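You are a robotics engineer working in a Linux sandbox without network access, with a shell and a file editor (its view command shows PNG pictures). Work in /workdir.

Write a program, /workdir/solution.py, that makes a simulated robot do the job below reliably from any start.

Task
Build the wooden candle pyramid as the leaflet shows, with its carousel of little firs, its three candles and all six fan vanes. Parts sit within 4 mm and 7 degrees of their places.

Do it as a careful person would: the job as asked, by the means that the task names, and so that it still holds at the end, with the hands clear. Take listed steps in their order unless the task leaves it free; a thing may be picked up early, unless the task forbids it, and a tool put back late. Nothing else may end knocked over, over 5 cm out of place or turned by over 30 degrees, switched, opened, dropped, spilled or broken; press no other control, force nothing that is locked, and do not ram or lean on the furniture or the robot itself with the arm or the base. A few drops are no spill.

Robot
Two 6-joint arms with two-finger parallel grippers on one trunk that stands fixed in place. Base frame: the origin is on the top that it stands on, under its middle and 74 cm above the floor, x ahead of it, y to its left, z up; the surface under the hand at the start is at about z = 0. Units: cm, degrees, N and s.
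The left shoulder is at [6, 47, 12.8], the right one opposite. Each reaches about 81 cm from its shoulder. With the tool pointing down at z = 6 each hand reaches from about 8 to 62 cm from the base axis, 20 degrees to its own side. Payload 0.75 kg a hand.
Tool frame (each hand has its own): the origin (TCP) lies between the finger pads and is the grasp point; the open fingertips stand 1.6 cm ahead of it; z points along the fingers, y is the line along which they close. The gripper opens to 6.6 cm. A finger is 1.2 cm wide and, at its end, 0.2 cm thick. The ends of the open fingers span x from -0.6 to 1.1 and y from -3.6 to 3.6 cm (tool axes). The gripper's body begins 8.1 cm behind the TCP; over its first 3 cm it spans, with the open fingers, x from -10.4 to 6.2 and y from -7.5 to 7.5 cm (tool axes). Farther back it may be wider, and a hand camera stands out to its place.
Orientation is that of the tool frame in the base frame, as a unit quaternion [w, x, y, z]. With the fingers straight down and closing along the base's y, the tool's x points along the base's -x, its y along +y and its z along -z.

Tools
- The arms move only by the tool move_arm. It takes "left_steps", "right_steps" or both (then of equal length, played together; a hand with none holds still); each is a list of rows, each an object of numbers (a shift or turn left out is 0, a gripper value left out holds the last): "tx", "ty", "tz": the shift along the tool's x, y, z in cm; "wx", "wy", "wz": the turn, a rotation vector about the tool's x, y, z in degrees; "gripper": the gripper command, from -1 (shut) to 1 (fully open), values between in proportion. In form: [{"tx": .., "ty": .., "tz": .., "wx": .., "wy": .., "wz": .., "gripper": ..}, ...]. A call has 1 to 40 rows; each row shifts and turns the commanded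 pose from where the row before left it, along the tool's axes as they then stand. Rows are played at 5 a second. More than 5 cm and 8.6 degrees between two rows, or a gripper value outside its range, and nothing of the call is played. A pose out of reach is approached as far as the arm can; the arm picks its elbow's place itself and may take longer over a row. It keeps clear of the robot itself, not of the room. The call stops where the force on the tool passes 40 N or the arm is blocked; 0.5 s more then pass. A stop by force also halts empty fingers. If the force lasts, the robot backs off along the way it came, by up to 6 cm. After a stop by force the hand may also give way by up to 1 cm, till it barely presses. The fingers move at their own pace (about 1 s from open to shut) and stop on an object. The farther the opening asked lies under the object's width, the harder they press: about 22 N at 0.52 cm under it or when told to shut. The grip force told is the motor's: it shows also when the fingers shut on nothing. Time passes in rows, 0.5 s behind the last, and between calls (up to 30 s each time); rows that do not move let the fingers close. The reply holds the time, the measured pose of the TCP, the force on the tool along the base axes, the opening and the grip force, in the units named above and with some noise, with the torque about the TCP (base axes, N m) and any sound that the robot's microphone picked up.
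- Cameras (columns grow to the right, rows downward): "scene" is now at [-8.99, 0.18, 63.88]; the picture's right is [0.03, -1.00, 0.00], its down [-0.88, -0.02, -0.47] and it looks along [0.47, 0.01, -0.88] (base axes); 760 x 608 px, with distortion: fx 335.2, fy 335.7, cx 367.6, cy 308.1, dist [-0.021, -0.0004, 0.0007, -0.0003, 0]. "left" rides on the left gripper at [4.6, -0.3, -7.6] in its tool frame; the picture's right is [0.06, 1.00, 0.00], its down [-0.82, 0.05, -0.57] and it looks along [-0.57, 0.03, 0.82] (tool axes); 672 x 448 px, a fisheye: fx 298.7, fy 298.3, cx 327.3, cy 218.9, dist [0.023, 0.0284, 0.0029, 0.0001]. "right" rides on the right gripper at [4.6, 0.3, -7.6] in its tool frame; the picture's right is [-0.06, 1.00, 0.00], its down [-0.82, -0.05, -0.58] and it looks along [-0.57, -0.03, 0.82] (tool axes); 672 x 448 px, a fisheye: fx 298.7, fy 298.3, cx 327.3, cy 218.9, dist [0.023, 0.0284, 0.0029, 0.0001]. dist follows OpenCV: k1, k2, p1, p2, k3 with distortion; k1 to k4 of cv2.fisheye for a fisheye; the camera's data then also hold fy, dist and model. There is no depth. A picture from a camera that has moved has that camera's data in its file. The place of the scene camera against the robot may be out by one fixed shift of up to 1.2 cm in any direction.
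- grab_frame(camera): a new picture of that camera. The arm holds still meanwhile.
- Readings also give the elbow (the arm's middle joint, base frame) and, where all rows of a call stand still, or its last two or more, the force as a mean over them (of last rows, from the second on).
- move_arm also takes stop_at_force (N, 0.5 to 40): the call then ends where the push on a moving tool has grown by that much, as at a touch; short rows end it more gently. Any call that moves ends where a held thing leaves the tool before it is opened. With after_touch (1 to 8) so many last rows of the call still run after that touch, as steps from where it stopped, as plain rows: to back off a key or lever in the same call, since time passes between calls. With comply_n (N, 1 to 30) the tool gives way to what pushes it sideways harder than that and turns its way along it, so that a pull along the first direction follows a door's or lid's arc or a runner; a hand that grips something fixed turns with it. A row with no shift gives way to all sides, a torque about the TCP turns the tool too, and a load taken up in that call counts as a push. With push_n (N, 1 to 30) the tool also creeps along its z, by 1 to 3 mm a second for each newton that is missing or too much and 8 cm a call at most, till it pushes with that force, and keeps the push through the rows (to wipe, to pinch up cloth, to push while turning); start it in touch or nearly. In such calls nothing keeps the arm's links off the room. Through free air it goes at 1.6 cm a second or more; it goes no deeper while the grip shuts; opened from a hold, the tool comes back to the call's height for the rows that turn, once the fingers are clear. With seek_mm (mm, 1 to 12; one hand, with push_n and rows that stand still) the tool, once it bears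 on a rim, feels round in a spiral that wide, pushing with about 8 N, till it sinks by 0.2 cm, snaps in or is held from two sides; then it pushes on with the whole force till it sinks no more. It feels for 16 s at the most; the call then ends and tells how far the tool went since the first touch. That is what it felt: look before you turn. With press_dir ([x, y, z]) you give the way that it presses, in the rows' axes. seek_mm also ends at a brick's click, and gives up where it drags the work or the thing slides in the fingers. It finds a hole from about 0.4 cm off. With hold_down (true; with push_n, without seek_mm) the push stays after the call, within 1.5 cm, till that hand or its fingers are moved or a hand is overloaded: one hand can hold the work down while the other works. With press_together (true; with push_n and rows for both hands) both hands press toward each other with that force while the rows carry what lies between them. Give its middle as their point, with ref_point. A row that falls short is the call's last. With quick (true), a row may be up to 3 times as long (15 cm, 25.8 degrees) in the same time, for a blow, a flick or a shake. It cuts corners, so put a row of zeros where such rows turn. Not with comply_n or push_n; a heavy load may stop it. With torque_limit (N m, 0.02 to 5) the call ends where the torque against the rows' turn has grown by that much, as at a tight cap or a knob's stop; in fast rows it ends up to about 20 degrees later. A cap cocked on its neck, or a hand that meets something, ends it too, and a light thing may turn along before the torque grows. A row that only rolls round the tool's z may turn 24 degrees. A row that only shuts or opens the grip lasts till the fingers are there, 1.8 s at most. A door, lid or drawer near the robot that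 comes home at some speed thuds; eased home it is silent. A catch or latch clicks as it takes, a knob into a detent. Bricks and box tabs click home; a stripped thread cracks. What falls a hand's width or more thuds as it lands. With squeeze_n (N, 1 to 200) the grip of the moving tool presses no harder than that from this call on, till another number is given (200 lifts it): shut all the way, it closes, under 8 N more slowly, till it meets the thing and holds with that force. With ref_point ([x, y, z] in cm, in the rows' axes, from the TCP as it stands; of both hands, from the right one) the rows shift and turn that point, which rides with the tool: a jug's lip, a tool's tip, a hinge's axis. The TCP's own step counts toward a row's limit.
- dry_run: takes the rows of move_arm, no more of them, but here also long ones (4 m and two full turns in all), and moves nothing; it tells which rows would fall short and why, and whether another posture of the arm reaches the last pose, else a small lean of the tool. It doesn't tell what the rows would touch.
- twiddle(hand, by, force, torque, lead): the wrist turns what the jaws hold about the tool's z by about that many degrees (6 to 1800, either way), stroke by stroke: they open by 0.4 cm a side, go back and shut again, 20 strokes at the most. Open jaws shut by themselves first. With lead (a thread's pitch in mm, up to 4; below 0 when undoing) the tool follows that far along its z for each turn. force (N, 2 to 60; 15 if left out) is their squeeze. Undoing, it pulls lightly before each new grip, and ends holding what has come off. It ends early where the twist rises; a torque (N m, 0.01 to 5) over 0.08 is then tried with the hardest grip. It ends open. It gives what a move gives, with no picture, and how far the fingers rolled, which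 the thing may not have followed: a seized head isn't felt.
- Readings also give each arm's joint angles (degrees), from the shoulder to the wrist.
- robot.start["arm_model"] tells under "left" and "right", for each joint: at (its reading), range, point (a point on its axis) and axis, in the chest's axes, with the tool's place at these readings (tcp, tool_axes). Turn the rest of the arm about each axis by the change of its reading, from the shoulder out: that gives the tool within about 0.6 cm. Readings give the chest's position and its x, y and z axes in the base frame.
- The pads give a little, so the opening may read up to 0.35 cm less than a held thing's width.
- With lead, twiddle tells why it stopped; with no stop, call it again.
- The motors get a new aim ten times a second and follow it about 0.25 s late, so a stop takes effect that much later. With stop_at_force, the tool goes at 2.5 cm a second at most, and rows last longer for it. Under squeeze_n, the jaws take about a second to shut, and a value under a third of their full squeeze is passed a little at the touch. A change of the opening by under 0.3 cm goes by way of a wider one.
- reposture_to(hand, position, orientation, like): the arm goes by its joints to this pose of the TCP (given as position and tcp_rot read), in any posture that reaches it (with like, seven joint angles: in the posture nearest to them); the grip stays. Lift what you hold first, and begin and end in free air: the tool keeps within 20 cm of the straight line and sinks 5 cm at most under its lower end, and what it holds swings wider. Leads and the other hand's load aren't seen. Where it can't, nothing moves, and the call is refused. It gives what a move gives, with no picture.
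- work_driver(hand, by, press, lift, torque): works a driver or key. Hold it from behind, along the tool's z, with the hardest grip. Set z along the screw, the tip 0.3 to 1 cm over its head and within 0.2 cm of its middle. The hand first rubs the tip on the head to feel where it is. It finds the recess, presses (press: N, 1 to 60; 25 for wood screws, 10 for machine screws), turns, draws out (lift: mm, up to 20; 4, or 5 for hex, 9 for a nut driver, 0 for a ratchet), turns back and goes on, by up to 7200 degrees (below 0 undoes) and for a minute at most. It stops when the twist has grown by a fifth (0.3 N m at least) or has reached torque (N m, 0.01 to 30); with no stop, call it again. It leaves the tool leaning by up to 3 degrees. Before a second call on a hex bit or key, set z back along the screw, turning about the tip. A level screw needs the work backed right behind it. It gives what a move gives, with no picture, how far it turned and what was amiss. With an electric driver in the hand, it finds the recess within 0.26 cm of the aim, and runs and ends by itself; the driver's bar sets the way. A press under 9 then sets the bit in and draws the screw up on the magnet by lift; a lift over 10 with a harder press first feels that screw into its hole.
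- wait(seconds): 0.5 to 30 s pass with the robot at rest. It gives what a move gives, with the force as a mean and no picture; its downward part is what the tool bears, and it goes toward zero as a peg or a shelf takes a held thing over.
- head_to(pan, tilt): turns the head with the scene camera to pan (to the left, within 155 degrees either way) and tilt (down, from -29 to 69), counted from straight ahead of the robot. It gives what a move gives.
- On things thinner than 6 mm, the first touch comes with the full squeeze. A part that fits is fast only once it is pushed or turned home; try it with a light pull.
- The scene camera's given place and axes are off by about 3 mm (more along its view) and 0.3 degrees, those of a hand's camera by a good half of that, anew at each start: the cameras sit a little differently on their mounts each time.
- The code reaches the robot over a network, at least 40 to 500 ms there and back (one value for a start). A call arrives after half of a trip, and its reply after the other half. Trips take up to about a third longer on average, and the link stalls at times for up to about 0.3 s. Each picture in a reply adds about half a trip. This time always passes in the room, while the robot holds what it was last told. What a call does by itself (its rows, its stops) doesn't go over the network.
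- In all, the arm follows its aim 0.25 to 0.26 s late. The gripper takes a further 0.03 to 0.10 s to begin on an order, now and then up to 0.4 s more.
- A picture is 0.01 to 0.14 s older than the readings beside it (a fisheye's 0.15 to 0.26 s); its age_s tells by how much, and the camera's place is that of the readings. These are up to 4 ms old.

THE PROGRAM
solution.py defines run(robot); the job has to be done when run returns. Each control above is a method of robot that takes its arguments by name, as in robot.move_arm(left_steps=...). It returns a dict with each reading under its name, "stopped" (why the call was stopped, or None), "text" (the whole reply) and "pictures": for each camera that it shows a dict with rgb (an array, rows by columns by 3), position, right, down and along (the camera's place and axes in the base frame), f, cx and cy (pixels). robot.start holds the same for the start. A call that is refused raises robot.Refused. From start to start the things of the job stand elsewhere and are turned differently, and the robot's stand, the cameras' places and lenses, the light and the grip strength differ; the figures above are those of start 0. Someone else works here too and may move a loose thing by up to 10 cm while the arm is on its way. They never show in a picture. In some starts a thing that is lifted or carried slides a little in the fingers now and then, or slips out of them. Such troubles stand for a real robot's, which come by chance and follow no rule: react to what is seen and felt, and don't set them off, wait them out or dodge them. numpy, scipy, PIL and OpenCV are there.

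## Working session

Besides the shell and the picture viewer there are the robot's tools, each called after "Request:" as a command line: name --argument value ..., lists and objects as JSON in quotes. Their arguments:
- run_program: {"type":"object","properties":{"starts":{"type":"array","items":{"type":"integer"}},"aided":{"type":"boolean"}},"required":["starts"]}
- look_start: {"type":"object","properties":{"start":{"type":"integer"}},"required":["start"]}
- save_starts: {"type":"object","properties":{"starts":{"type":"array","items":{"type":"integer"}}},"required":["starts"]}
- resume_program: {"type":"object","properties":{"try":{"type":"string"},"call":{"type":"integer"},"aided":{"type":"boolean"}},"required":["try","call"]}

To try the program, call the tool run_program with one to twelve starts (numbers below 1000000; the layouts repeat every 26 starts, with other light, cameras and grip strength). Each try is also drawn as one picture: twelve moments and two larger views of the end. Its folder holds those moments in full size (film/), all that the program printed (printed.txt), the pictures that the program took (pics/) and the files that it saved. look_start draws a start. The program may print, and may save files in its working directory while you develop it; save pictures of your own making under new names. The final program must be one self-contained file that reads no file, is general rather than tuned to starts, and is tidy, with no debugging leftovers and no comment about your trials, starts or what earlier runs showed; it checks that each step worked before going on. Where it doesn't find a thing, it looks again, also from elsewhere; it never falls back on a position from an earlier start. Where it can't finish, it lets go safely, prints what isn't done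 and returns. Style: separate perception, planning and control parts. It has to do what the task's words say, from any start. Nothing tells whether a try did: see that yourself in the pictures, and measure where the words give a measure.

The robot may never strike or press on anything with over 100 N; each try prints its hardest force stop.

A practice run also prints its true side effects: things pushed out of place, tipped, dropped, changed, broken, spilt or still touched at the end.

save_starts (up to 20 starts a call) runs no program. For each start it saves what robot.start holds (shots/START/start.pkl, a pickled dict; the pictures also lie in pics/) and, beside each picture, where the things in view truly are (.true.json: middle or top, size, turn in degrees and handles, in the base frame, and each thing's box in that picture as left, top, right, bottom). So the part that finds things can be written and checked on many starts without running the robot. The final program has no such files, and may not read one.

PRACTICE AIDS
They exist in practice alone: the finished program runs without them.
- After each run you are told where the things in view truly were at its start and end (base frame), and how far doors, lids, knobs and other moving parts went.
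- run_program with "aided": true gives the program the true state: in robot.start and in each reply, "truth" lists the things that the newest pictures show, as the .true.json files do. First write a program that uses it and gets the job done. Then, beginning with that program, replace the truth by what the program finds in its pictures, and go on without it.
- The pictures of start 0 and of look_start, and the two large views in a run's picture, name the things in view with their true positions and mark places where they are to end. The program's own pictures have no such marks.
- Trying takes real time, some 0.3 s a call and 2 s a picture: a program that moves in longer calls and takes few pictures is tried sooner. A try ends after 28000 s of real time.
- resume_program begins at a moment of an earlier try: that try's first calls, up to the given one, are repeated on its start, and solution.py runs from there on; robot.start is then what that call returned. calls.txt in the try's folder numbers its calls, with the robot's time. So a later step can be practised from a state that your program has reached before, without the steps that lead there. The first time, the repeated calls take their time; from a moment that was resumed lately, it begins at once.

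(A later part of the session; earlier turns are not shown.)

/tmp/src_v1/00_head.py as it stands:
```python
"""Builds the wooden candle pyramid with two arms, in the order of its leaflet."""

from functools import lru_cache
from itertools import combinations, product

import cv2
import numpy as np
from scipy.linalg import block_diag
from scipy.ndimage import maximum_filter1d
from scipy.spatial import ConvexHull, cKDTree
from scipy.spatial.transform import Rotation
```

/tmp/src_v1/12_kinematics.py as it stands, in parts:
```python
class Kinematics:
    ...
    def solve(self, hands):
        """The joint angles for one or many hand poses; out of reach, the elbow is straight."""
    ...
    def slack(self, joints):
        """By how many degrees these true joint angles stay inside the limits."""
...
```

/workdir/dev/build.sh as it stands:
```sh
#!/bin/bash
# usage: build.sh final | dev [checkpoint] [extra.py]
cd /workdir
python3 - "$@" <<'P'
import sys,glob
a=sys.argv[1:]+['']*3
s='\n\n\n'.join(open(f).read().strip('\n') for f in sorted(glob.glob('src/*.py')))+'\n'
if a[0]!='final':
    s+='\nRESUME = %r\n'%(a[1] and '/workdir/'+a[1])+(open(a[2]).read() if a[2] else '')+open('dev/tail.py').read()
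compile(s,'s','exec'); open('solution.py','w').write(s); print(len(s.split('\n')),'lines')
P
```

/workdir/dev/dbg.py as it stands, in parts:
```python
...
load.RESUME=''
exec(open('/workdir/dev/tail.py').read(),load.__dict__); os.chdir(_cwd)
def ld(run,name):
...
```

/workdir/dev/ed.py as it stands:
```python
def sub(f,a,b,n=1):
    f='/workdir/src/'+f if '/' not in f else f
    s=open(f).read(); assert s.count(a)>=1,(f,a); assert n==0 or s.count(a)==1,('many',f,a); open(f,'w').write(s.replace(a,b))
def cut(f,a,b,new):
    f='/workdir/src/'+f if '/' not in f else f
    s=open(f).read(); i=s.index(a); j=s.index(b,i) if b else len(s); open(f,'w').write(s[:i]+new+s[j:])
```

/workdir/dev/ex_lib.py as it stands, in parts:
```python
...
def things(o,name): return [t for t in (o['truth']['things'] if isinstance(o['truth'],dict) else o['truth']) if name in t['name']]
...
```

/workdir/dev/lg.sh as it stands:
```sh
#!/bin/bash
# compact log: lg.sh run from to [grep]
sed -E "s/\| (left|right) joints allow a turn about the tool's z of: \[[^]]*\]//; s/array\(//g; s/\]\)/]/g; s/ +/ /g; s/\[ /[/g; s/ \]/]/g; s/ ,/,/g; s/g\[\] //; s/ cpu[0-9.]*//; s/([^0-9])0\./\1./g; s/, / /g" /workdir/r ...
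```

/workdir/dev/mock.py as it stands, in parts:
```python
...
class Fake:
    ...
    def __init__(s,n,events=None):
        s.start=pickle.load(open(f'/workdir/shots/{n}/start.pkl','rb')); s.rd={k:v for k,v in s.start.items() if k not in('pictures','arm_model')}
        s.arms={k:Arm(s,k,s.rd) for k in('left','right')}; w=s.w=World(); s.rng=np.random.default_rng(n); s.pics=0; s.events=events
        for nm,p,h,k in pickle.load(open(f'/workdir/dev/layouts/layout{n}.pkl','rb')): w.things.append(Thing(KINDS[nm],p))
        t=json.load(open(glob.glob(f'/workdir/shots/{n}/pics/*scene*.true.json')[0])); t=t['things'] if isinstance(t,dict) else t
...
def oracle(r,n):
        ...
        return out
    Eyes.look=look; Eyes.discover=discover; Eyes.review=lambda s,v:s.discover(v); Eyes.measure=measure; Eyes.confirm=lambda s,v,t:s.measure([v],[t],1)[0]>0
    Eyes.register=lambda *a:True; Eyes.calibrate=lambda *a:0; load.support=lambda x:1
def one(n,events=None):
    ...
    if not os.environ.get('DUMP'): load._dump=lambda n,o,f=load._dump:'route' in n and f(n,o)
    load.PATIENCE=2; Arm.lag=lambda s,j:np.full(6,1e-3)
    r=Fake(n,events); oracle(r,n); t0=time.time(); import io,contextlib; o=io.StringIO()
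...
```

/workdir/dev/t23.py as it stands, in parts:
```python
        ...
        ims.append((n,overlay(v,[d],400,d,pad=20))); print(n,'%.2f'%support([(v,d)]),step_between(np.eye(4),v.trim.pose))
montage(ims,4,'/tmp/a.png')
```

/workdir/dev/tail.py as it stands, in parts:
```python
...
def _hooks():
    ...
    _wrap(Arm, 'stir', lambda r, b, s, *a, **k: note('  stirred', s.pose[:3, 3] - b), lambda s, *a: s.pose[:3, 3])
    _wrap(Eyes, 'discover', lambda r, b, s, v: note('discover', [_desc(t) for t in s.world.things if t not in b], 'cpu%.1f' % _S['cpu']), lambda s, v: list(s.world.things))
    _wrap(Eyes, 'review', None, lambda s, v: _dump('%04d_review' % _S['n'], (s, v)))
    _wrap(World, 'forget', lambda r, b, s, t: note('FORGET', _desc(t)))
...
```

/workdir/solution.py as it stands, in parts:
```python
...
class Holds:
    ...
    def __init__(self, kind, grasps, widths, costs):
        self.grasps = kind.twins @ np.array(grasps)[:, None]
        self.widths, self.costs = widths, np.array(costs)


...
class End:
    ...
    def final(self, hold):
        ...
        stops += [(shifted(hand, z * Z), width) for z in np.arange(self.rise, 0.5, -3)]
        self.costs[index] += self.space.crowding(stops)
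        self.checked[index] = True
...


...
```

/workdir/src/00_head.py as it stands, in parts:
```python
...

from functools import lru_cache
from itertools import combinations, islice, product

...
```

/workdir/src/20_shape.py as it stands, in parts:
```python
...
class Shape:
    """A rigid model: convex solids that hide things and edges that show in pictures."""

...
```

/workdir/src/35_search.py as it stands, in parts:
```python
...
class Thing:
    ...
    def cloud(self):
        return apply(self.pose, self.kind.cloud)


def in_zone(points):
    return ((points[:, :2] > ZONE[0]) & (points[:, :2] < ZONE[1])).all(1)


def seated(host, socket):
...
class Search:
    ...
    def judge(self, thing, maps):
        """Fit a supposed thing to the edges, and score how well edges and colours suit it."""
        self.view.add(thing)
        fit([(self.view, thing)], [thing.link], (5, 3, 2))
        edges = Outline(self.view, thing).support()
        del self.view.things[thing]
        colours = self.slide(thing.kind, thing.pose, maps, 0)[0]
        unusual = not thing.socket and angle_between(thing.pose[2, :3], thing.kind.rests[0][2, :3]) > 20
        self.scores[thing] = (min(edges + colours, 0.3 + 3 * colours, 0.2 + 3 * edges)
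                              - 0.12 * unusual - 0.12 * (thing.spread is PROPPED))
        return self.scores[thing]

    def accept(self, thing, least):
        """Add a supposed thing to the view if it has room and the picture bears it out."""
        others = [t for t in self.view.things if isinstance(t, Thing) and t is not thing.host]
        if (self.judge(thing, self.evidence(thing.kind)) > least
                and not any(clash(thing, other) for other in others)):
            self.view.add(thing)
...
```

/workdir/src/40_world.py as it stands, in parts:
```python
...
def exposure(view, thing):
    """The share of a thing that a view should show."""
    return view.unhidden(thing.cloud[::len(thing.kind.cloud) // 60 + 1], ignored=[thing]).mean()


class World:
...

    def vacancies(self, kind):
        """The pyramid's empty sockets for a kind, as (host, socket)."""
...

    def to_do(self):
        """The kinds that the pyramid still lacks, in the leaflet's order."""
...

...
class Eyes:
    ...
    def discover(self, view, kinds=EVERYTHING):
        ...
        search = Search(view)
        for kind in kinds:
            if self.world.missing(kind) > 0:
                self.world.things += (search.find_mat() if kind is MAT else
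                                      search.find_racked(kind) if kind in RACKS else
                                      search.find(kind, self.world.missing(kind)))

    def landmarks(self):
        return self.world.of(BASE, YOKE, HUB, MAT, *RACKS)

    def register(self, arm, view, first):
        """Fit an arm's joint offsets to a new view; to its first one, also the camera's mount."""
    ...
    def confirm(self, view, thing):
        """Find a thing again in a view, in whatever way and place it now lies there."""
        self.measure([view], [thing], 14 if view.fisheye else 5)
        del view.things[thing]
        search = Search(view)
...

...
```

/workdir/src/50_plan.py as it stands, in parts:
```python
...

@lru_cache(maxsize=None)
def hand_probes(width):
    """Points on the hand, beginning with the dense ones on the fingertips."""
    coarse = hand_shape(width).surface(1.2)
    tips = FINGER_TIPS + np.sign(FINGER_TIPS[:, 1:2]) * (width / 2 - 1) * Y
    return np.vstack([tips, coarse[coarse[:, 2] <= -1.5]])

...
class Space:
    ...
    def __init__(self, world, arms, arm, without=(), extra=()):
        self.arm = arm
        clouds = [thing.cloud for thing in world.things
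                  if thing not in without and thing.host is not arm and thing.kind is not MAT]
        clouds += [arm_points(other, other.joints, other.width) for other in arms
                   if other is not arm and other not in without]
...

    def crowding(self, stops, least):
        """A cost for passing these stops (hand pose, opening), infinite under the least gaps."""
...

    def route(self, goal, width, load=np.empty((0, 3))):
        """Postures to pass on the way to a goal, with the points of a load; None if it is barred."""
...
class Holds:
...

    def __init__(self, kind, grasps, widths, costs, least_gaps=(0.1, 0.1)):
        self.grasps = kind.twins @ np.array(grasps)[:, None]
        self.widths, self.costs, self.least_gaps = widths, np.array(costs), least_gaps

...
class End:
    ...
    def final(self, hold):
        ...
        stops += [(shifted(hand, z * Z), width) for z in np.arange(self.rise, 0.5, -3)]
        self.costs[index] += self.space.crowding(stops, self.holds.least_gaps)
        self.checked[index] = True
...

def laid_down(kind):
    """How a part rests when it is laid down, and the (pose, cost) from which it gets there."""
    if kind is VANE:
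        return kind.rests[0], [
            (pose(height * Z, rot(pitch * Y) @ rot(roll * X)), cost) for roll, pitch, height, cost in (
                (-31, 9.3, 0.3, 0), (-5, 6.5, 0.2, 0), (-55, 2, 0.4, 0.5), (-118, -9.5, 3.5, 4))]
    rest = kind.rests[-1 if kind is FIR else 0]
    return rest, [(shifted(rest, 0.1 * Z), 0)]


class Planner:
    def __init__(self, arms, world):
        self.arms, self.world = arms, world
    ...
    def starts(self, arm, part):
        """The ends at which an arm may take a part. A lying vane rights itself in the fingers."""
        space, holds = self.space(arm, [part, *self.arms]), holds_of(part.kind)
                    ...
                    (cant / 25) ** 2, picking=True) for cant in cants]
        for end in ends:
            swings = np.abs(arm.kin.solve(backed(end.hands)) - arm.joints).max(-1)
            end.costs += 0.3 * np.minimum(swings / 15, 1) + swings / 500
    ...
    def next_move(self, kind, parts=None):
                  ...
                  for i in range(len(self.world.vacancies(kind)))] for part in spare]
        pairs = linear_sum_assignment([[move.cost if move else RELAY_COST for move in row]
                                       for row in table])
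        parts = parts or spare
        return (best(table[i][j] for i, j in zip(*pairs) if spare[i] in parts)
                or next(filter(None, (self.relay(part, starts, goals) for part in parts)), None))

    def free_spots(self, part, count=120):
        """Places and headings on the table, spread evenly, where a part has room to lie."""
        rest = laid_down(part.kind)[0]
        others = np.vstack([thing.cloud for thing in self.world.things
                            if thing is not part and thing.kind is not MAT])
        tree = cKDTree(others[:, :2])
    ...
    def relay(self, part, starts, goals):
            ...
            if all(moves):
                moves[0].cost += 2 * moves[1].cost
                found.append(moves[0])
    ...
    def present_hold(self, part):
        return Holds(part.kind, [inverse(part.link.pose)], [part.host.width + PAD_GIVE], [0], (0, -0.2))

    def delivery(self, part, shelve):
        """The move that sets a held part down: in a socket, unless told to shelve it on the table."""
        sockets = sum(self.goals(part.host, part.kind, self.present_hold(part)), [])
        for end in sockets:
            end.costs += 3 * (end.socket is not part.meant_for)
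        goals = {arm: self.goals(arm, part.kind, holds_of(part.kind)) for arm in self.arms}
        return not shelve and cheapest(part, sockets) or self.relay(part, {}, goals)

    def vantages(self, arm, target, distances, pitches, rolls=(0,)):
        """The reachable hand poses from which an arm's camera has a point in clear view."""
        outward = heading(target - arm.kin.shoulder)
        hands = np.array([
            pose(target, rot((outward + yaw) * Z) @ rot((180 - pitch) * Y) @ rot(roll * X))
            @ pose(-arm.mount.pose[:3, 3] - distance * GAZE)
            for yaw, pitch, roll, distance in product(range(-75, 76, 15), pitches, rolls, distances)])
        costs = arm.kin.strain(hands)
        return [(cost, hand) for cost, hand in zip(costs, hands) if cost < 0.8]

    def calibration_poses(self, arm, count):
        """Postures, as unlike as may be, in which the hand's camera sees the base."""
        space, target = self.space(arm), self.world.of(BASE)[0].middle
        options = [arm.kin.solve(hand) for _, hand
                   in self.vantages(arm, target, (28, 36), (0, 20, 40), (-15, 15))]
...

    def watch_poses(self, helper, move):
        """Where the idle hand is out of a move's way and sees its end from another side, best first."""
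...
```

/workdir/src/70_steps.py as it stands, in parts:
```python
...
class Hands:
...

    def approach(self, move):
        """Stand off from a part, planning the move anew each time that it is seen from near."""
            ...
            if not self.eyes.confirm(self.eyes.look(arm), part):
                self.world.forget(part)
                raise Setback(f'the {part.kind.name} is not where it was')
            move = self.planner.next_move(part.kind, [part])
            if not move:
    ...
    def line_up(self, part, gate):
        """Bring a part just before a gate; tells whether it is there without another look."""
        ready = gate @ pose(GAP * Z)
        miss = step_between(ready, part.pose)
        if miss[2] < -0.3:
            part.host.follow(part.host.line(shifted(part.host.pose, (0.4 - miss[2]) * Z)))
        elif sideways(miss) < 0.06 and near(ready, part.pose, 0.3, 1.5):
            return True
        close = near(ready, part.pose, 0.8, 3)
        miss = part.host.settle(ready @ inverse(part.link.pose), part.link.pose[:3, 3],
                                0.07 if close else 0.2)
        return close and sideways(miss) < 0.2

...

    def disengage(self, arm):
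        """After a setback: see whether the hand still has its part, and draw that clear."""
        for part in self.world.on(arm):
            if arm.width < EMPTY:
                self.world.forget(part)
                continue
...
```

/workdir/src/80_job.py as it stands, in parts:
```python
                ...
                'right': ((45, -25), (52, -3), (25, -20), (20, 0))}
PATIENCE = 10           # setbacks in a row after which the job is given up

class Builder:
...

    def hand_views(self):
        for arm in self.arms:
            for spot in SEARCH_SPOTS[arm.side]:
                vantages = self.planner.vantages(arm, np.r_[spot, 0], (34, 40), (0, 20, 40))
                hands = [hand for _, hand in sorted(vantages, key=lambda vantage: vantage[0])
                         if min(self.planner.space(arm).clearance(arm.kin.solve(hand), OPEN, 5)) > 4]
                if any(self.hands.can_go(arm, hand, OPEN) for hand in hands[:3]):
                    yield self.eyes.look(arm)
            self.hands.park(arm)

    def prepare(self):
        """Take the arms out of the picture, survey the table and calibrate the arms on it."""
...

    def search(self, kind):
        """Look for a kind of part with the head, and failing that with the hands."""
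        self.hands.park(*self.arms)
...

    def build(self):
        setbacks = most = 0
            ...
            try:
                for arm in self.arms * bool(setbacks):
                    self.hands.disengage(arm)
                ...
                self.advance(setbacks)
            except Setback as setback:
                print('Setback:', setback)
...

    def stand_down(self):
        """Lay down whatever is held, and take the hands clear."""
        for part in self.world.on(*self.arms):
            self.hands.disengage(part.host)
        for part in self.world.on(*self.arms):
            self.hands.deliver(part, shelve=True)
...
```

```bash
cd /workdir/dev; python3 - <<'E'
from ed import *
# ---- world
cut('40_world.py','''    def vacancies(self, kind):''','''    def to_do(self):''','''    def empty_sockets(self, kind):
        return [(host, socket) for host in self.things for socket in host.kind.sockets
                if socket.kind is kind and not any(thing.socket is socket for thing in self.things)]

    def vacancies(self, kind):
        """The pyramid's empty sockets for a kind, as (host, socket)."""
        return [(host, socket) for host, socket in self.empty_sockets(kind)
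                if lineage(host)[-1].kind is BASE]

''')
cut('40_world.py','''        for kind in kinds:
            if self.world.missing(kind) > 0:''','''    def landmarks(self):''','''        for kind in kinds:
            for place in self.world.empty_sockets(kind):
                if self.world.missing(kind) > 0 and search.accept(part := seated(*place), 0.95):
                    self.world.things.append(part)
            if self.world.missing(kind) > 0:
                self.world.things += (search.find_mat() if kind is MAT else
                                      search.find_racked(kind) if kind in RACKS else
                                      search.find(kind, self.world.missing(kind)))

''')
cut('40_world.py','''        view.add(thing)
        if score > 0.6:''','',"""        view.add(thing)
        seen = self.measure([view], [thing], 4)[0]
        return score > 0.6 or seen > (SEEN if thing.socket else GOOD)

    def review(self, view):
        \"\"\"Follow things that have been moved and find new ones; gives those that seem to be gone.\"\"\"
        sights = [(view, thing) for thing in self.landmarks()]
        capture(sights, [view.trim], 8)
        fit(sights, [view.trim])
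        gone = [thing for thing in self.world.of(BASE, *RACKS, *LEAFLET)
                if not is_held(thing) and exposure(view, thing) > 0.7
                and support([(view, thing)]) < SEEN and not self.confirm(view, thing)]
        self.discover(view)
        return gone
""")
sub('40_world.py','''        """Find a thing again in a view, in whatever way and place it now lies there."""
''','''        """Find a thing again in a view, in whatever way and place it now lies there."""
        before = snapshot([other.link for other in self.world.things])
''')
sub('40_world.py','''        return score > 0.6 or seen > (SEEN if thing.socket else GOOD)
''','''        if score > 0.6 or seen > (SEEN if thing.socket else GOOD):
            return True
        restore(before)
        return False
''')
# ---- plan
cut('50_plan.py','''def laid_down(kind):''','''class Planner:''','''def laid_down(kind):
    """How a part rests when it is laid down, and the (pose, cost) from which it gets there."""
    if kind is VANE:
        return kind.rests[0], [
            (pose(height * Z, rot(pitch * Y) @ rot(roll * X)), cost) for roll, pitch, height, cost in (
                (-31, 9.3, 0.3, 0), (-5, 6.5, 0.2, 0), (-55, 2, 0.4, 0.5), (-118, -9.5, 3.5, 4))]
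    rest = kind.rests[-1 if kind is FIR else 0]
    return rest, [(shifted(rest, 0.1 * Z), 0)] + [(pose(0.1 * Z), 3)] * (kind in (FIR, CANDLE))


''')
cut('50_plan.py','''    def delivery(self, part, shelve):''','''    def vantages(self''','''    def delivery(self, part, shelve):
        """The move that sets a held part down: in a socket, unless told to shelve it on the table."""
        sockets = sum(self.goals(part.host, part.kind, self.present_hold(part)), [])
        for end in sockets:
            end.costs += 3 * (end.socket is not part.meant_for)
        if sockets and not shelve and (move := cheapest(part, sockets)):
            return move
        goals = {arm: self.goals(arm, part.kind, holds_of(part.kind)) for arm in self.arms}
        return sockets and self.relay(part, {}, goals) or self.unloading(part)

    def unloading(self, part):
        """A move that sets a held part on the table, turned as nearly as may be as it will rest."""
        space, holds = self.space(part.host, self.arms), self.present_hold(part)
        rest, ends = laid_down(part.kind)[0], []
        slope = rotvec(swing(part.pose[2, :3], rest[2, :3]))
        for spot, share in product(self.free_spots(part, 40), (0, 0.3, 0.6, 1)):
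            where = spot @ rest @ turn(share * slope)
            lowest = apply(where, part.kind.cloud)[:, 2].min()
            ends.append(End(space, holds, shifted(where, (0.1 - lowest) * Z), cost=10 * share))
        return ends and cheapest(part, ends)

''')
cut('50_plan.py','''    def watch_poses(self, helper, move):''','',"""    def screens(self, subject):
        \"\"\"What may hide a subject, as (shape, the room's pose in its axes).\"\"\"
        return [(thing.shape, inverse(thing.pose)) for thing in self.world.things
                if thing is not subject and thing.kind is not MAT]

    def lookouts(self, arm, spots, distances, subject=None):
        \"\"\"Hand poses in free air from which an arm's camera sees these points, best first.\"\"\"
        screens = self.screens(subject)
        return roomy(self.space(arm), [
            (cost + 4 * hidden_share(arm, hand, spots, screens), hand)
            for cost, hand in self.vantages(arm, spots.mean(0), distances, (0, 20, 40, 58))])

    def watch_poses(self, helper, move):
        \"\"\"Where the idle hand is out of a move's way and sees its end from another side, best first.\"\"\"
        worker, part, goal = move.arm, move.part, move.goal
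        hovering, working = shifted(goal.where, goal.rise * Z), shifted(move.hands[-1], goal.rise * Z)
        gate, cloud = hovering[:3, 3] - HOVER * Z, part.kind.cloud
        spots = np.vstack([apply(hovering, cloud[np.argsort(np.linalg.norm(cloud, axis=1))[:240:12]]),
                           [gate + polar(1, a, 0.1) for a in range(0, 360, 20)]])
        screens = self.screens(part) + [(hand_shape(round(move.width, 1)), inverse(working))]
        busy_ray = unit(gate - apply(working, worker.mount.pose[:3, 3]))
        options = []
        for cost, hand in self.vantages(helper, gate, (18, 23, 29, 36), (25, 42, 58)) + [
                (-0.5, helper.pose)]:
            ray = gate - apply(hand, helper.mount.pose[:3, 3])
            if angle_between(hand[:3, :3] @ GAZE, ray) < 14:
                options.append((0.5 * cost + 2 * hidden_share(helper, hand, spots, screens)
                                + 1.2 * (unit(ray[:2]) @ busy_ray[:2]) ** 2
                                + (unit(ray) @ busy_ray) ** 2 + np.linalg.norm(ray) / 25, hand))
        return roomy(self.space_beside(helper, move), options)
""")
sub('50_plan.py','''class Planner:
''','''def hidden_share(arm, hand, spots, screens):
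    """The share of some points that screens or the fingers hide from a hand's camera."""
    eye = apply(hand, arm.mount.pose[:3, 3])
    return np.any([shape.hides(apply(back, eye), apply(back, spots))
                   for shape, back in screens + [(hand_shape(OPEN), inverse(hand))]], axis=0).mean()


def roomy(space, options):
    """Of options (cost, hand pose), the hand poses with ample room round them, cheapest first."""
    return (hand for _, hand in sorted(options, key=lambda option: option[0])
            if min(space.clearance(space.arm.kin.solve(hand), OPEN, 4)) > 3)


class Planner:
    """Chooses who takes which part in what way to where, and from where it is watched."""

''')
# ---- steps
sub('70_steps.py','''    def approach(self, move):''','''    def peek(self, arm, spots, distances, subject=None):
        """A view of some points from a hand that goes there for it; None if it cannot."""
        hands = islice(self.planner.lookouts(arm, spots, distances, subject), 3)
        if not self.world.on(arm) and any(self.can_go(arm, hand, OPEN) for hand in hands):
            return self.eyes.look(arm)
        return None

    def examine(self, thing):
        """Look at a thing from near, with either hand in turn, and forget it if it is not there."""
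        for arm in self.arms:
            self.park(self.other(arm))
            view = self.peek(arm, thing.sample, (20, 28), thing)
            if view and self.eyes.confirm(view, thing):
                return
        self.world.forget(thing)
        raise Setback(f'a {thing.kind.name} is not in its place')

    def approach(self, move):''')
sub('70_steps.py','''            self.world.forget(part)
            raise Setback(f'the {part.kind.name} did not stay in its place')
''','''            self.examine(part)
''')
sub('70_steps.py','''        ready = gate @ pose(GAP * Z)
        miss = step_between(ready, part.pose)
        if miss[2] < -0.3:
            part.host.follow(part.host.line(shifted(part.host.pose, (0.4 - miss[2]) * Z)))
''','''        arm, ready = part.host, gate @ pose(GAP * Z)
        hand, miss = ready @ inverse(part.link.pose), step_between(ready, part.pose)
        if sideways(miss) > 2 or not near(ready, part.pose, 9, 14) or arm.kin.slack(arm.kin.solve(hand)) < -4:
            raise Setback(f'the {part.kind.name} is far from where it was meant to be')
        if miss[2] < -0.3:
            arm.follow(arm.line(shifted(arm.pose, (0.4 - miss[2]) * Z)))
''')
sub('70_steps.py','''        miss = part.host.settle(ready @ inverse(part.link.pose), part.link.pose[:3, 3],
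                                0.07 if close else 0.2)
''','''        miss = arm.settle(hand, part.link.pose[:3, 3], 0.07 if close else 0.2)
''')
sub('70_steps.py','''        for part in self.world.on(arm):
            if arm.width < EMPTY:''','''        for part in self.world.on(arm):
            arm.shut()
            if arm.width < EMPTY:''')
sub('35_search.py','''        return apply(self.pose, self.kind.cloud)
''','''        return apply(self.pose, self.kind.cloud)

    @property
    def sample(self):
        """Some sixty points of the cloud."""
        return self.cloud[::len(self.kind.cloud) // 60 + 1]
''')
sub('40_world.py','thing.cloud[::len(thing.kind.cloud) // 60 + 1], ignored','thing.sample, ignored')
# ---- job
cut('80_job.py','''    def hand_views(self):''','''    def prepare(self):''','''    def hand_views(self):
        for arm in self.arms:
            for spot in SEARCH_SPOTS[arm.side]:
                if view := self.hands.peek(arm, np.array([[*spot, 0.5]]), (34, 40)):
                    yield view
            self.hands.park(arm)

''')
cut('80_job.py','''
    def search(self, kind):''','''    def build(self):''','''        for thing in self.world.of(*LEAFLET):
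            if not thing.host:
                self.world.forget(thing)

    def inspect(self):
        """With the hands clear, see whether every part of the pyramid is still in its place."""
        self.hands.park(*self.arms)
        for thing in self.eyes.review(next(self.head_views())):
            if thing in self.world.built(*LEAFLET):
                self.hands.examine(thing)

    def search(self, kind):
        """Look with the head, and then with the hands, until a part of a kind can be moved."""
        for views in (self.head_views(), self.hand_views()):
            for view in views:
                self.eyes.review(view)
                if move := self.world.spare(kind) and self.planner.next_move(kind):
                    return move
                self.hands.park(*self.arms * (not view.fisheye))
                for part in self.world.spare(kind):
                    self.world.forget(part)
        raise Setback(f'no {kind.name} is found that can be taken')

    def advance(self, setbacks):
        """Take the next step of the leaflet, or what leads up to it."""
        kind, held = self.world.to_do()[0], self.world.on(*self.arms)
        if held:
            return self.hands.deliver(held[0], shelve=held[0].kind is not kind or setbacks % 3 == 0)
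        move = self.search(kind)
        self.hands.pick(move)
        self.hands.deliver(move.part)

''')
cut('80_job.py','''                for arm in self.arms * bool(setbacks):''','''            except Setback''','''                if setbacks or not self.world.to_do():
                    self.hands.disengage()
                    self.inspect()
                if not self.world.to_do():
                    return
                self.advance(setbacks)
''')
sub('80_job.py','''        for part in self.world.on(*self.arms):
            self.hands.disengage(part.host)
''','''        self.hands.disengage()
''')
sub('70_steps.py','''    def disengage(self, arm):
        """After a setback: see whether the hand still has its part, and draw that clear."""
        for part in self.world.on(arm):
            arm.shut()''','''    def disengage(self):
        """After a setback: see whether a hand still has its part, and draw that clear."""
        for part in self.world.on(*self.arms):
            arm = part.host
            arm.shut()''')
E
sed -n 30,100p ../src/80_job.py
```

```text
            self.hands.park(arm)

    def prepare(self):
        """Take the arms out of the picture, survey the table and calibrate the arms on it."""
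        for arm in self.arms:
            raised = shifted(arm.pose, max(PARKS[arm.side][2] - arm.pose[2, 3], 0) * Z)
            arm.travel([arm.kin.limited(arm.kin.solve(hand))
                        for hand in (raised, self.hands.parking(arm))])
        for survey in self.head_views():
            self.eyes.discover(survey)
            if self.world.of(BASE):
                break
        else:
            raise Setback('the base is not found')
        views = [survey]
        for arm in self.arms:
            before = len(views)
            for joints in self.planner.calibration_poses(arm, 5):
                if self.hands.can_go(arm, arm.kin.forward(joints)):
                    view = self.eyes.look(arm)
                    if self.eyes.register(arm, view, len(views) == before):
                        views.append(view)
                        self.eyes.calibrate(views)
            self.hands.park(arm)
            if len(views) < before + 2:
                raise Setback(f'the {arm.side} hand does not see the base')
        for thing in self.world.of(*LEAFLET):
            if not thing.host:
                self.world.forget(thing)

    def inspect(self):
        """With the hands clear, see whether every part of the pyramid is still in its place."""
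        self.hands.park(*self.arms)
        for thing in self.eyes.review(next(self.head_views())):
            if thing in self.world.built(*LEAFLET):
                self.hands.examine(thing)

    def search(self, kind):
        """Look with the head, and then with the hands, until a part of a kind can be moved."""
        for views in (self.head_views(), self.hand_views()):
            for view in views:
                self.eyes.review(view)
                if move := self.world.spare(kind) and self.planner.next_move(kind):
                    return move
                self.hands.park(*self.arms * (not view.fisheye))
                for part in self.world.spare(kind):
                    self.world.forget(part)
        raise Setback(f'no {kind.name} is found that can be taken')

    def advance(self, setbacks):
        """Take the next step of the leaflet, or what leads up to it."""
        kind, held = self.world.to_do()[0], self.world.on(*self.arms)
        if held:
            return self.hands.deliver(held[0], shelve=held[0].kind is not kind or setbacks % 3 == 0)
        move = self.search(kind)
        self.hands.pick(move)
        self.hands.deliver(move.part)

    def build(self):
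        setbacks = most = 0
        while setbacks < PATIENCE:
            try:
                if setbacks or not self.world.to_do():
                    self.hands.disengage()
                    self.inspect()
                if not self.world.to_do():
                    return
                self.advance(setbacks)
            except Setback as setback:
                print('Setback:', setback)
                setbacks += 1
```

```bash
cd /workdir/dev; python3 - <<'E'
from ed import *
cut('80_job.py','''    def hand_views(self):''','''            for spot in SEARCH''','''    def views(self):
        """Views of the table, the quickest first."""
        yield next(self.head_views())
        self.hands.park(*self.arms)
        yield from self.head_views()
        for arm in self.arms:
''')
cut('80_job.py','''        for views in (self.head_views(), self.hand_views()):''','''        raise Setback(f'no {kind.name} is found''','''        doubtful = []
        for view in self.views():
            self.eyes.review(view, doubtful)
            if move := self.world.spare(kind) and self.planner.next_move(kind):
                return move
            doubtful = self.world.spare(kind)
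''')
sub('80_job.py','''            if not thing.host:
                self.world.forget(thing)''','''            if not thing.host and thing not in self.eyes.landmarks():
                self.world.forget(thing)    # the calibrated head will place it better''')
sub('40_world.py','''    def review(self, view):
        """Follow things that have been moved and find new ones; gives those that seem to be gone."""
''','''    def review(self, view, doubtful=()):
        """Follow moved things, find new and doubtful ones afresh, and give those that seem gone."""
        for thing in doubtful:
            if exposure(view, thing) > 0.7:
                self.world.forget(thing)
                del view.things[thing]
''')
sub('/workdir/dev/tail.py',"_wrap(Eyes, 'review', None, lambda s, v: _dump('%04d_review' % _S['n'], (s, v)))","_wrap(Eyes, 'review', lambda r, b, *a: note(' review', r and 'GONE', [_desc(t) for t in r], 'cpu%.1f' % _S['cpu']), lambda s, v, *a: _dump('%04d_review' % _S['n'], (s, v)))")
sub('/workdir/dev/tail.py',"lambda r, b, s, v: note('discover',","lambda r, b, s, v: len(b) < len(s.world.things) and note('discover',")
sub('/workdir/dev/mock.py',"Eyes.review=lambda s,v:s.discover(v)","Eyes.review=lambda s,v,*a:s.discover(v) or []")
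E
cat > t27.py <<'E'
from dbg import *
from multiprocessing import Pool
def f(p):
    run,name=p.split('/')[3],os.path.basename(p)[:-4]
    E,vs,ts,a=ld(run,name); t0=time.process_time(); r=E.measure(vs,ts,*a)
    return run[9:]+':'+name[:4],[t.kind.name for t in ts[:2]],len(vs),r[:2],time.process_time()-t0
if __name__=='__main__':
    fs=sorted(glob.glob(f'/workdir/runs/{sys.argv[1]}*/dbg/*measure.pkl'))[::int(sys.argv[2])]
    R=Pool(2).map(f,fs); pickle.dump(R,open('/tmp/m.pkl','wb'))
    for k in sorted({(tuple(r[1]),r[2]) for r in R}):
        S=[r for r in R if (tuple(r[1]),r[2])==k]; s=np.array([r[3] for r in S]); c=np.array([r[4] for r in S])
        print(k,len(S),'support med',np.median(s,0),'min',s.min(0),'cpu mean %.1f max %.1f'%(c.mean(),c.max()),[r[0] for r in S if min(r[3])<.4][:8])
E
OMP_NUM_THREADS=1 python3 t27.py 009 2
```

```text
(('disc',), 2) 1 support med [0.83] min [0.83] cpu mean 0.4 max 0.4 []
(('disc', 'spindle'), 2) 3 support med [0.64 0.76] min [0.63 0.73] cpu mean 0.4 max 0.4 []
(('fir',), 1) 2 support med [0.71] min [0.65] cpu mean 0.1 max 0.1 []
(('fir', 'disc'), 2) 3 support med [0.62 0.81] min [0.54 0.79] cpu mean 2.8 max 4.5 []
(('hub',), 1) 3 support med [0.8] min [0.74] cpu mean 0.1 max 0.2 []
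(('hub',), 2) 3 support med [0.78] min [0.74] cpu mean 0.6 max 0.6 []
(('hub', 'spindle'), 2) 9 support med [0.77 0.52] min [0.74 0.45] cpu mean 0.7 max 1.1 []
(('spindle',), 1) 5 support med [0.73] min [0.69] cpu mean 0.1 max 0.1 []
(('spindle',), 2) 4 support med [0.64] min [0.61] cpu mean 0.4 max 0.4 []
(('spindle', 'base'), 2) 9 support med [0.58 0.63] min [0.53 0.58] cpu mean 1.0 max 1.8 []
(('vane',), 1) 36 support med [0.68] min [0.53] cpu mean 0.1 max 0.4 []
(('vane',), 2) 8 support med [0.68] min [0.57] cpu mean 2.7 max 4.4 []
(('vane', 'hub'), 2) 89 support med [0.61 0.68] min [0.34 0.21] cpu mean 4.7 max 13.1 ['10:0220', '10:0228', '2:0250', '2:0352', '5:0253', '5:0259', '5:0265', '5:0361']
```

```bash
cd /workdir/dev; OMP_NUM_THREADS=1 timeout 570 python3 mock.py 8 9 10 11 12 13 14 15 16 17 18 19
```

```text
9 true todo [] pics 225 cpu 88 The pyramid is built.; calls 503 t 680.1000000000016; 
8 true todo [] pics 225 cpu 89 The pyramid is built.; calls 509 t 703.9000000000017; 
11 true todo [] pics 225 cpu 79 The pyramid is built.; calls 501 t 661.1000000000008; 
10 true todo [] pics 225 cpu 87 The pyramid is built.; calls 503 t 667.7000000000018; 
12 true todo [] pics 225 cpu 83 The pyramid is built.; calls 512 t 697.0000000000018; 
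13 true todo [] pics 225 cpu 95 The pyramid is built.; calls 507 t 684.5000000000014; 
14 true todo ['fir', 'pillar', 'yoke', 'candle', 'hub', 'vane'] pics 70 cpu 48  fir cannot be taken as it lies; Setback: no fir is found that can be taken; Not fitted: 1 x fir, 3 x pillar, 1 x yoke, 3 x candle, 1 x hub, 6 x vane; calls 159 t 220.99999999999974; 
15 true todo [] pics 225 cpu 82 The pyramid is built.; calls 506 t 671.4000000000012; 
16 true todo [] pics 225 cpu 95 The pyramid is built.; calls 504 t 686.6000000000015; 
17 true todo [] pics 225 cpu 81 The pyramid is built.; calls 505 t 682.1000000000008; 
18 true todo [] pics 230 cpu 80 The pyramid is built.; calls 518 t 679.0000000000016; 
19 true todo [] pics 225 cpu 77 The pyramid is built.; calls 508 t 692.4000000000019; 
```

```bash
cd /workdir/dev; OMP_NUM_THREADS=1 timeout 570 python3 mock.py 20 21 22 23 24 25 0 1 2 3
```

```text
20 true todo [] pics 225 cpu 83 The pyramid is built.; calls 512 t 706.8000000000015; 
21 true todo [] pics 225 cpu 84 The pyramid is built.; calls 509 t 689.5000000000017; 
23 true todo [] pics 225 cpu 89 The pyramid is built.; calls 501 t 669.3000000000014; 
22 true todo [] pics 225 cpu 103 The pyramid is built.; calls 505 t 680.1000000000013; 
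24 true todo [] pics 230 cpu 98 The pyramid is built.; calls 521 t 701.7000000000014; 
25 true todo [] pics 225 cpu 89 The pyramid is built.; calls 505 t 693.9000000000017; 
1 true todo [] pics 225 cpu 91 The pyramid is built.; calls 506 t 670.6000000000017; 
0 true todo [] pics 230 cpu 102 The pyramid is built.; calls 525 t 722.700000000002; 
2 true todo [] pics 225 cpu 86 The pyramid is built.; calls 509 t 693.7000000000015; 
3 true todo [] pics 225 cpu 81 The pyramid is built.; calls 505 t 683.5000000000014; 
```

```bash
cd /workdir/dev; ./lg.sh mock_14 60 999 '=====|plan|delivery|SETBACK|FITTED' | cut -c1-200 | head -30
```

```text
[60 94s] delivery disc@[10.46 -9.2 1.5] tilt.2 yaw43 left w2.02 cost .68 to [35.15 6.85 3.39] q [[-34. 43. 82. -63. 68. 119.]]
[75 114s] FITTED disc [. .01 .02 -.09 .17 -.] 
[75 114s] ===== fir 1 0
[77 115s] plan fir@[43.59 45.61 .] tilt.1 yaw-0 left w2.45 cost 1.39 to [36.75 9.62 3.87] q [[12. 42. 83. -27. 84. 142.] [-37. 51. 58. -35. 89. 120.]]
[79 120s] plan fir@[43.59 45.6 .01] tilt.1 yaw0 left w2.45 cost 1.01 to [36.75 9.62 3.87] q [[12. 42. 83. -27. 84. 142.] [-37. 51. 58. -35. 89. 120.]]
[84 125s] delivery fir@[43.59 45.6 1.51] tilt.2 yaw0 left w2.47 cost .84 to [36.75 9.62 3.87] q [[-37. 51. 59. -35. 88. 120.]]
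[99 140s] FITTED fir [.02 . . .01 -.11 .] 
[99 140s] ===== fir 2 0
[101 141s] plan fir@[18.35 30.77 -.] tilt.1 yaw0 left w2.45 cost 1.93 to [31.92 6.82 3.85] q [[-84. 13. 131. 34. 65. -147.] [-69. 28. 98. 49. 38. -85.]]
[104 151s] plan fir@[18.37 30.76 .] tilt.1 yaw-0 left w2.45 cost 1.10 to [31.92 6.82 3.85] q [[-84. 13. 131. 35. 64. -147.] [-69. 28. 98. 49. 38. -85.]]
[109 156s] delivery fir@[18.36 30.75 1.51] tilt.2 yaw-0 left w2.47 cost .85 to [31.92 6.82 3.85] q [[-72. 49. 62. 35. 86. -120.]]
[125 176s] FITTED fir [.01 .03 .02 .11 -.03 -.] 
[125 176s] ===== fir 3 0
[127 178s] plan fir@[28.03 17.12 1.56] tilt103.3 yaw74 left w2.45 cost 13.04 to [22.62 15.23 1.66] RELAY q [[-64. 29. 99. 19. 58. -148.] [-72. 21. 109. 18. 48. -89.]]
[129 181s] plan None
[129 181s] SETBACK the fir cannot be taken as it lies | l n14 g[.65] F[.4 .4 -.6] w5.45 gf.0 | 
[133 191s] ===== fir 3 1
[135 192s] plan None
[137 193s] plan None
[139 194s] plan None
[141 196s] plan None
[143 198s] plan None
[145 200s] plan None
[147 202s] plan None
[149 205s] plan None
[152 211s] plan None
[154 213s] plan None
[156 216s] plan None
[158 218s] plan None
[159 221s] SETBACK no fir is found that can be taken | r n10 F[-.5 -.3 -.2] w6.60 gf.1 | 
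```

View /workdir/shots/14/pics/000_scene.png

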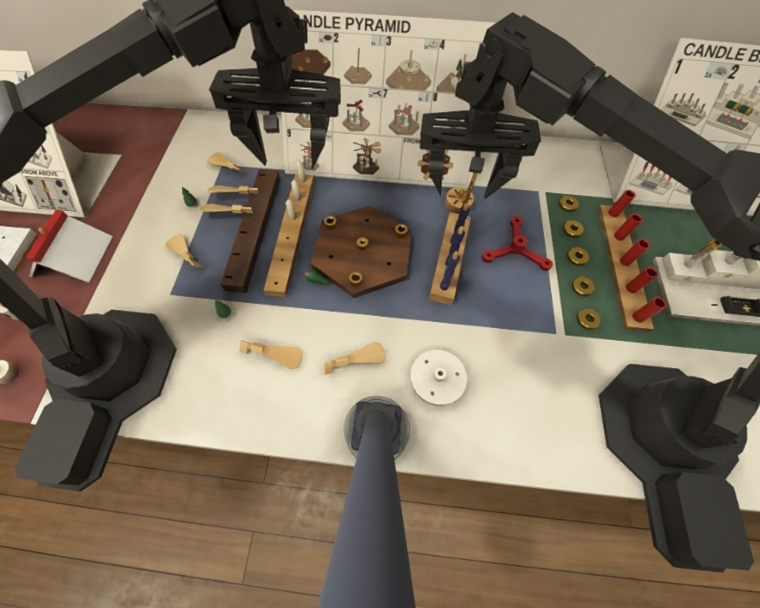

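```bash
cd /workdir/dev; python3 - <<'E'
from load import *
KINDS={k.name:k for k in (*LEAFLET,*RACKS,BASE,MAT,SURROUNDINGS)}
ims=[]
for n in range(26):
    L=pickle.load(open(f'layouts/layout{n}.pkl','rb'))
    s=pickle.load(open(f'/workdir/shots/{n}/start.pkl','rb')); p=s['pictures']['scene']; v=View(p,[Link(camera_pose(p))])
    for nm,q,h,k in L:
        if nm in('fir','candle','pillar','spindle') and q[2,2]<.98:
            t=Thing(KINDS[nm],q); u=v.project(t.middle)[0].astype(int); print(n,nm,q[:3,3],angle_between(q[:3,2],Z),heading(q[:3,2]))
            im=cv2.resize((255*(p['rgb'][u[1]-25:u[1]+25,u[0]-25:u[0]+25]/255)**.7).astype(np.uint8),None,fx=5,fy=5,interpolation=cv2.INTER_CUBIC); cv2.putText(im,str(n),(4,16),0,.5,(255,255,0),1); ims.append(im)
while len(ims)%5: ims.append(ims[0]*0)
cv2.imwrite('/tmp/a.png',np.vstack([np.hstack(ims[i:i+5]) for i in range(0,len(ims),5)])[...,::-1])
E
```

```text
0 fir [46.9   1.52  1.56] 103.18876014626602 3.410702969456217
7 fir [29.75 28.66  0.12] 35.9441960577993 73.10921101171625
8 fir [28.66 18.61  1.56] 103.25942826300887 -100.17328749609864
9 fir [17.94 21.89  1.56] 103.29271782037499 178.58789878580626
14 fir [28.03 17.12  1.56] 103.259914707563 -105.52878205989727
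16 fir [30.55 17.22  0.12] 36.01385300156133 -171.84019755529218
18 fir [26.42 24.56  1.56] 103.29087808677248 65.190004552371
24 fir [19.65 23.36  0.76] 74.50709417451478 -130.6311978517581
24 fir [13.45 21.94  1.56] 103.2839189128344 -175.0904721931287
25 fir [18.43 26.04  1.56] 103.27350508011793 171.87541710754567
```

View /tmp/a.png

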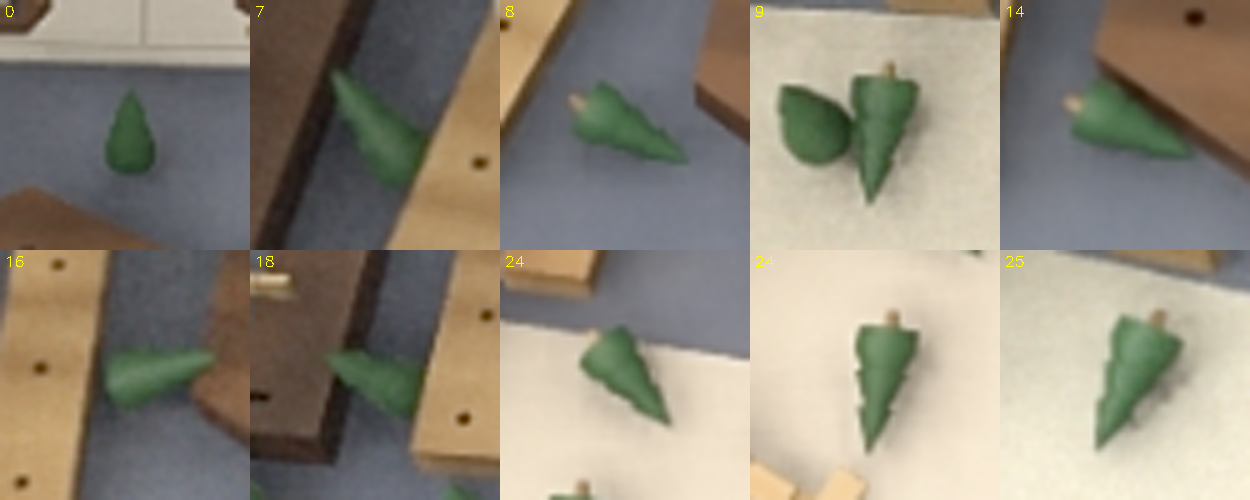

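```bash
cd /workdir/dev; python3 - <<'E'
from ed import *
cut('50_plan.py','''        clouds = [thing.cloud for thing in world.things
''','''        clouds += [arm_points(other''','''        things = [thing for thing in world.things
                  if thing not in without and thing.host is not arm and thing.kind is not MAT]
        clouds = [thing.cloud for thing in things]
        self.bodies = [(thing.shape, inverse(thing.pose)) for thing in things]
        self.bounds = np.array([(cloud.min(0) - 1, cloud.max(0) + 1) for cloud in clouds])
''')
cut('50_plan.py','''    def crowding(self, stops, least):''','''    def route(self''','''    def tip_gap(self, hand, width):
        """The exact gap round the fingertips; negative where they would press into something."""
        tips = apply(hand, finger_tips(width))
        close = ((tips.max(0) > self.bounds[:, 0]) & (tips.min(0) < self.bounds[:, 1])).all(1)
        return min([tips[:, 2].min() + 0.07] + [shape.distances(apply(back, tips)).min()
                                                for shape, back in compress(self.bodies, close)])

    def crowding(self, stops):
        """A cost for passing these stops (hand pose, opening), infinite if one collides."""
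        cost = 0
        for hand, width in stops:
            tips = self.tip_gap(hand, width)
            if tips < -0.1 or (body := self.clearance(self.arm.kin.solve(hand), width)[1]) < -0.1:
                return np.inf
            cost = max(cost, 1.5 * max(1 - tips / 0.6, 0) ** 2 + 2 * max(1 - body / 2.2, 0) ** 2
                       + 60 * max(0.15 - min(tips, body), 0))
        return cost

''')
sub('50_plan.py','''@lru_cache(maxsize=None)
def hand_probes(width):''','''def finger_tips(width):
    return FINGER_TIPS + np.sign(FINGER_TIPS[:, 1:2]) * (width / 2 - 1) * Y


@lru_cache(maxsize=None)
def hand_probes(width):''')
sub('50_plan.py','''    tips = FINGER_TIPS + np.sign(FINGER_TIPS[:, 1:2]) * (width / 2 - 1) * Y
    return np.vstack([tips, ''','''    return np.vstack([finger_tips(width), ''')
sub('00_head.py','combinations, islice','combinations, compress, islice')
sub('50_plan.py',', least_gaps=(0.1, 0.1)):','):')
sub('50_plan.py','self.widths, self.costs, self.least_gaps = widths, np.array(costs), least_gaps','self.widths, self.costs = widths, np.array(costs)')
sub('50_plan.py','self.space.crowding(stops, self.holds.least_gaps)','self.space.crowding(stops)')
sub('50_plan.py','[0], (0, -0.2))','[0])')
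cut('50_plan.py','''        """The ends at which an arm may take a part. A lying''','''        for end in ends:
            swings''','''        """The ends at which an arm may take a part."""
        space, holds = self.space(arm, [part, *self.arms]), holds_of(part.kind)
        ends = [End(space, holds, where, part.host, part.socket, cost, picking=True)
                for where, cost in [(part.pose, 0)] + yieldings(part)]
''')
sub('50_plan.py','''def laid_down(kind):''','''def yieldings(part):
    """The (pose, cost) into which the shutting fingers may cant or roll a lying part."""
    if part.socket or part.pose[2, 2] > 0.95:
        return []
    if part.kind is VANE:
        return [(part.pose @ pivot(2 * Z, cant * X), (cant / 25) ** 2) for cant in (14, 28, -14, -28)]
    return [(shifted(part.pose, way * unit(np.cross(part.pose[:3, 2], Z))), 2) for way in (0.4, -0.4)]


def laid_down(kind):''')
cut('50_plan.py','''        return (best(table[i][j] for i, j in zip(*pairs)''','''    def free_spots(''','''        direct = best(table[i][j] for i, j in zip(*pairs) if spare[i] in parts)
        if direct and direct.cost < RELAY_COST:
            return direct
        return best([direct, *islice(filter(None, (self.relay(part, starts, goals) for part in parts)), 1)])

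''')
sub('50_plan.py','[[move.cost if move else RELAY_COST for move in row]\n                                       for row in table])','[[min(move.cost, RELAY_COST) if move else RELAY_COST + 1\n                                        for move in row] for row in table])')
E
OMP_NUM_THREADS=1 timeout 570 python3 mock.py 14 7 16 18 9 24; for n in 14 7 16 18 9 24; do ./lg.sh mock_$n 0 999 'plan' | awk '{for(i=1;i<NF;i++) if($i=="cost" && $(i+1)>4.5) print}' | cut -c1-200; done
```

```text
7 true todo [] pics 225 cpu 102 The pyramid is built.; calls 501 t 656.9000000000015; 
14 true todo [] pics 231 cpu 104 The pyramid is built.; calls 520 t 685.5000000000019; 
18 true todo [] pics 230 cpu 85 The pyramid is built.; calls 517 t 680.7000000000014; 
16 true todo [] pics 225 cpu 108 The pyramid is built.; calls 501 t 667.1000000000014; 
9 true todo [] pics 225 cpu 98 The pyramid is built.; calls 503 t 670.3000000000012; 
24 true todo [] pics 230 cpu 106 The pyramid is built.; calls 519 t 686.5000000000013; 
[126 179s] plan fir@[28.03 17.12 1.56] tilt103.3 yaw74 left w2.45 cost 20.20 to [18.79 22.92 1.66] RELAY q [[-61. 18. 116. 17. 28. 37.] [-61. 10. 123. -9. 45. 78.]]
[128 183s] plan fir@[28.05 17.12 1.56] tilt103.3 yaw74 left w2.45 cost 20.55 to [11.52 -8.14 1.66] RELAY q [[-61. 18. 116. 17. 28. 37.] [-85. 58. 45. 6. 74. -67.]]
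[141 200s] plan fir@[11.45 -6.46 1.55] tilt103.3 yaw161 left w2.45 cost 9.07 to [11.52 -8.14 1.66] RELAY q [[-85. 54. 53. 6. 71. -68.] [-85. 58. 45. 6. 74. -67.]]
[143 202s] plan fir@[11.45 -6.47 1.57] tilt103.2 yaw160 right w2.45 cost 8.84 to [36.75 4.04 3.87] q [[63. 30. 105. 47. 50. 49.] [40. 69. 43. 71. 83. -110.]]
[146 215s] plan fir@[11.45 -6.46 1.57] tilt103.2 yaw160 right w2.45 cost 7.40 to [36.75 4.04 3.87] q [[63. 30. 105. 47. 50. 49.] [40. 69. 43. 71. 83. -110.]]
[126 171s] plan fir@[26.42 24.56 1.56] tilt103.3 yaw-115 left w2.45 cost 12.99 to [8.38 18.18 1.66] RELAY q [[-52. 11. 123. 16. 42. -131.] [-86. 13. 120. 9. 47. -89.]]
[128 177s] plan fir@[26.41 24.57 1.54] tilt103.3 yaw-115 left w2.45 cost 12.17 to [8.38 18.18 1.66] RELAY q [[-52. 11. 123. 16. 41. -131.] [-86. 13. 120. 9. 47. -89.]]
[141 193s] plan fir@[8.38 18.17 1.55] tilt103.4 yaw176 left w2.45 cost 4.93 to [33.39 3.16 3.88] q [[-56. 36. 106. -40. 81. 151.] [-42. 66. 36. -44. 103. -62.]]
[126 183s] plan fir@[17.94 21.89 1.56] tilt103.3 yaw-1 left w2.00 cost 5.55 to [33.72 .8 3.85] q [[-96. 14. 130. 46. 49. 51.] [-79. 69. 39. 64. 101. -114.]]
[129 193s] plan fir@[17.93 21.89 1.56] tilt103.2 yaw-2 left w2.00 cost 5.00 to [33.72 .8 3.85] q [[-96. 14. 130. 46. 49. 51.] [-79. 69. 39. 64. 101. -114.]]
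[477 622s] plan vane@[7.27 21.82 .33] tilt90.2 yaw72 left w1.11 cost 7.87 to [11.06 25.18 .4] RELAY q [[-90. 2. 134. . 43. -162.] [-92. 24. 114. 25. 72. -45.]]
[480 633s] plan vane@[7.27 21.83 .32] tilt90.3 yaw72 left w1.11 cost 7.47 to [11.06 25.18 .4] RELAY q [[-90. 2. 134. . 43. -162.] [-92. 24. 114. 25. 72. -45.]]
```

```bash
cd /workdir/dev; python3 - <<'E'
from ed import *
cut('50_plan.py','def yieldings(part):','def laid_down(kind):','''def takings(part):
    """The (pose, cost) in which a part may be taken: shutting fingers cant or roll a lying one."""
    where = part.pose
    if part.socket or where[2, 2] > 0.95:
        return [(where, 0)]
    if part.kind.symmetry != ROUND:
        return [(where @ pivot(2 * Z, cant * X), (cant / 25) ** 2) for cant in (0, 14, 28, -14, -28)]
    where = where @ turn(heading(where[2]) * Z)
    return [(where @ pose(way * Y), 5 * abs(way)) for way in (0, 0.4, -0.4)]


''')
sub('50_plan.py','[(part.pose, 0)] + yieldings(part)]','takings(part)]')
sub('50_plan.py','''        others = np.vstack([thing.cloud for thing in self.world.things
                            if thing is not part and thing.kind is not MAT])''','''        others = np.vstack([thing.cloud for thing in self.world.things
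                            if not is_held(thing) and thing.kind is not MAT])''')
sub('50_plan.py','moves[0].cost += 2 * moves[1].cost','moves[0].cost += 2 * moves[1].cost + RELAY_COST / 2')
cut('80_job.py','    def build(self):','    def stand_down','''    def build(self):
        """Go through the leaflet for as long as there is progress."""
        tries = setbacks = most = 0
        while tries < PATIENCE:
            tries += 1
            try:
                if setbacks or not self.world.to_do():
                    self.hands.disengage()
                    self.inspect()
                if not self.world.to_do():
                    return
                self.advance(setbacks)
            except Setback as setback:
                print('Setback:', setback)
                setbacks += 1
            if len(self.world.built(*LEAFLET)) > most:
                tries, setbacks, most = 0, 0, len(self.world.built(*LEAFLET))

''')
sub('80_job.py','# setbacks in a row after which the job is given up','# tries without progress after which the job is given up')
E
sed -i 's/load.PATIENCE=2/load.PATIENCE=4/' mock.py
cat > x_cap.py <<'E'
_adv = Builder.advance
def _advance(s, k):
    if _S['t'] > 1700: raise RuntimeError('time cap')
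    _adv(s, k)
Builder.advance = _advance
PATIENCE = 5
E
OMP_NUM_THREADS=1 timeout 570 python3 mock.py 14 9; ./build.sh dev "" dev/x_cap.py
```

```text
14 true todo [] pics 230 cpu 88 The pyramid is built.; calls 524 t 729.8000000000023; 
9 true todo [] pics 225 cpu 91 The pyramid is built.; calls 507 t 684.1000000000015; 
2571 lines
```

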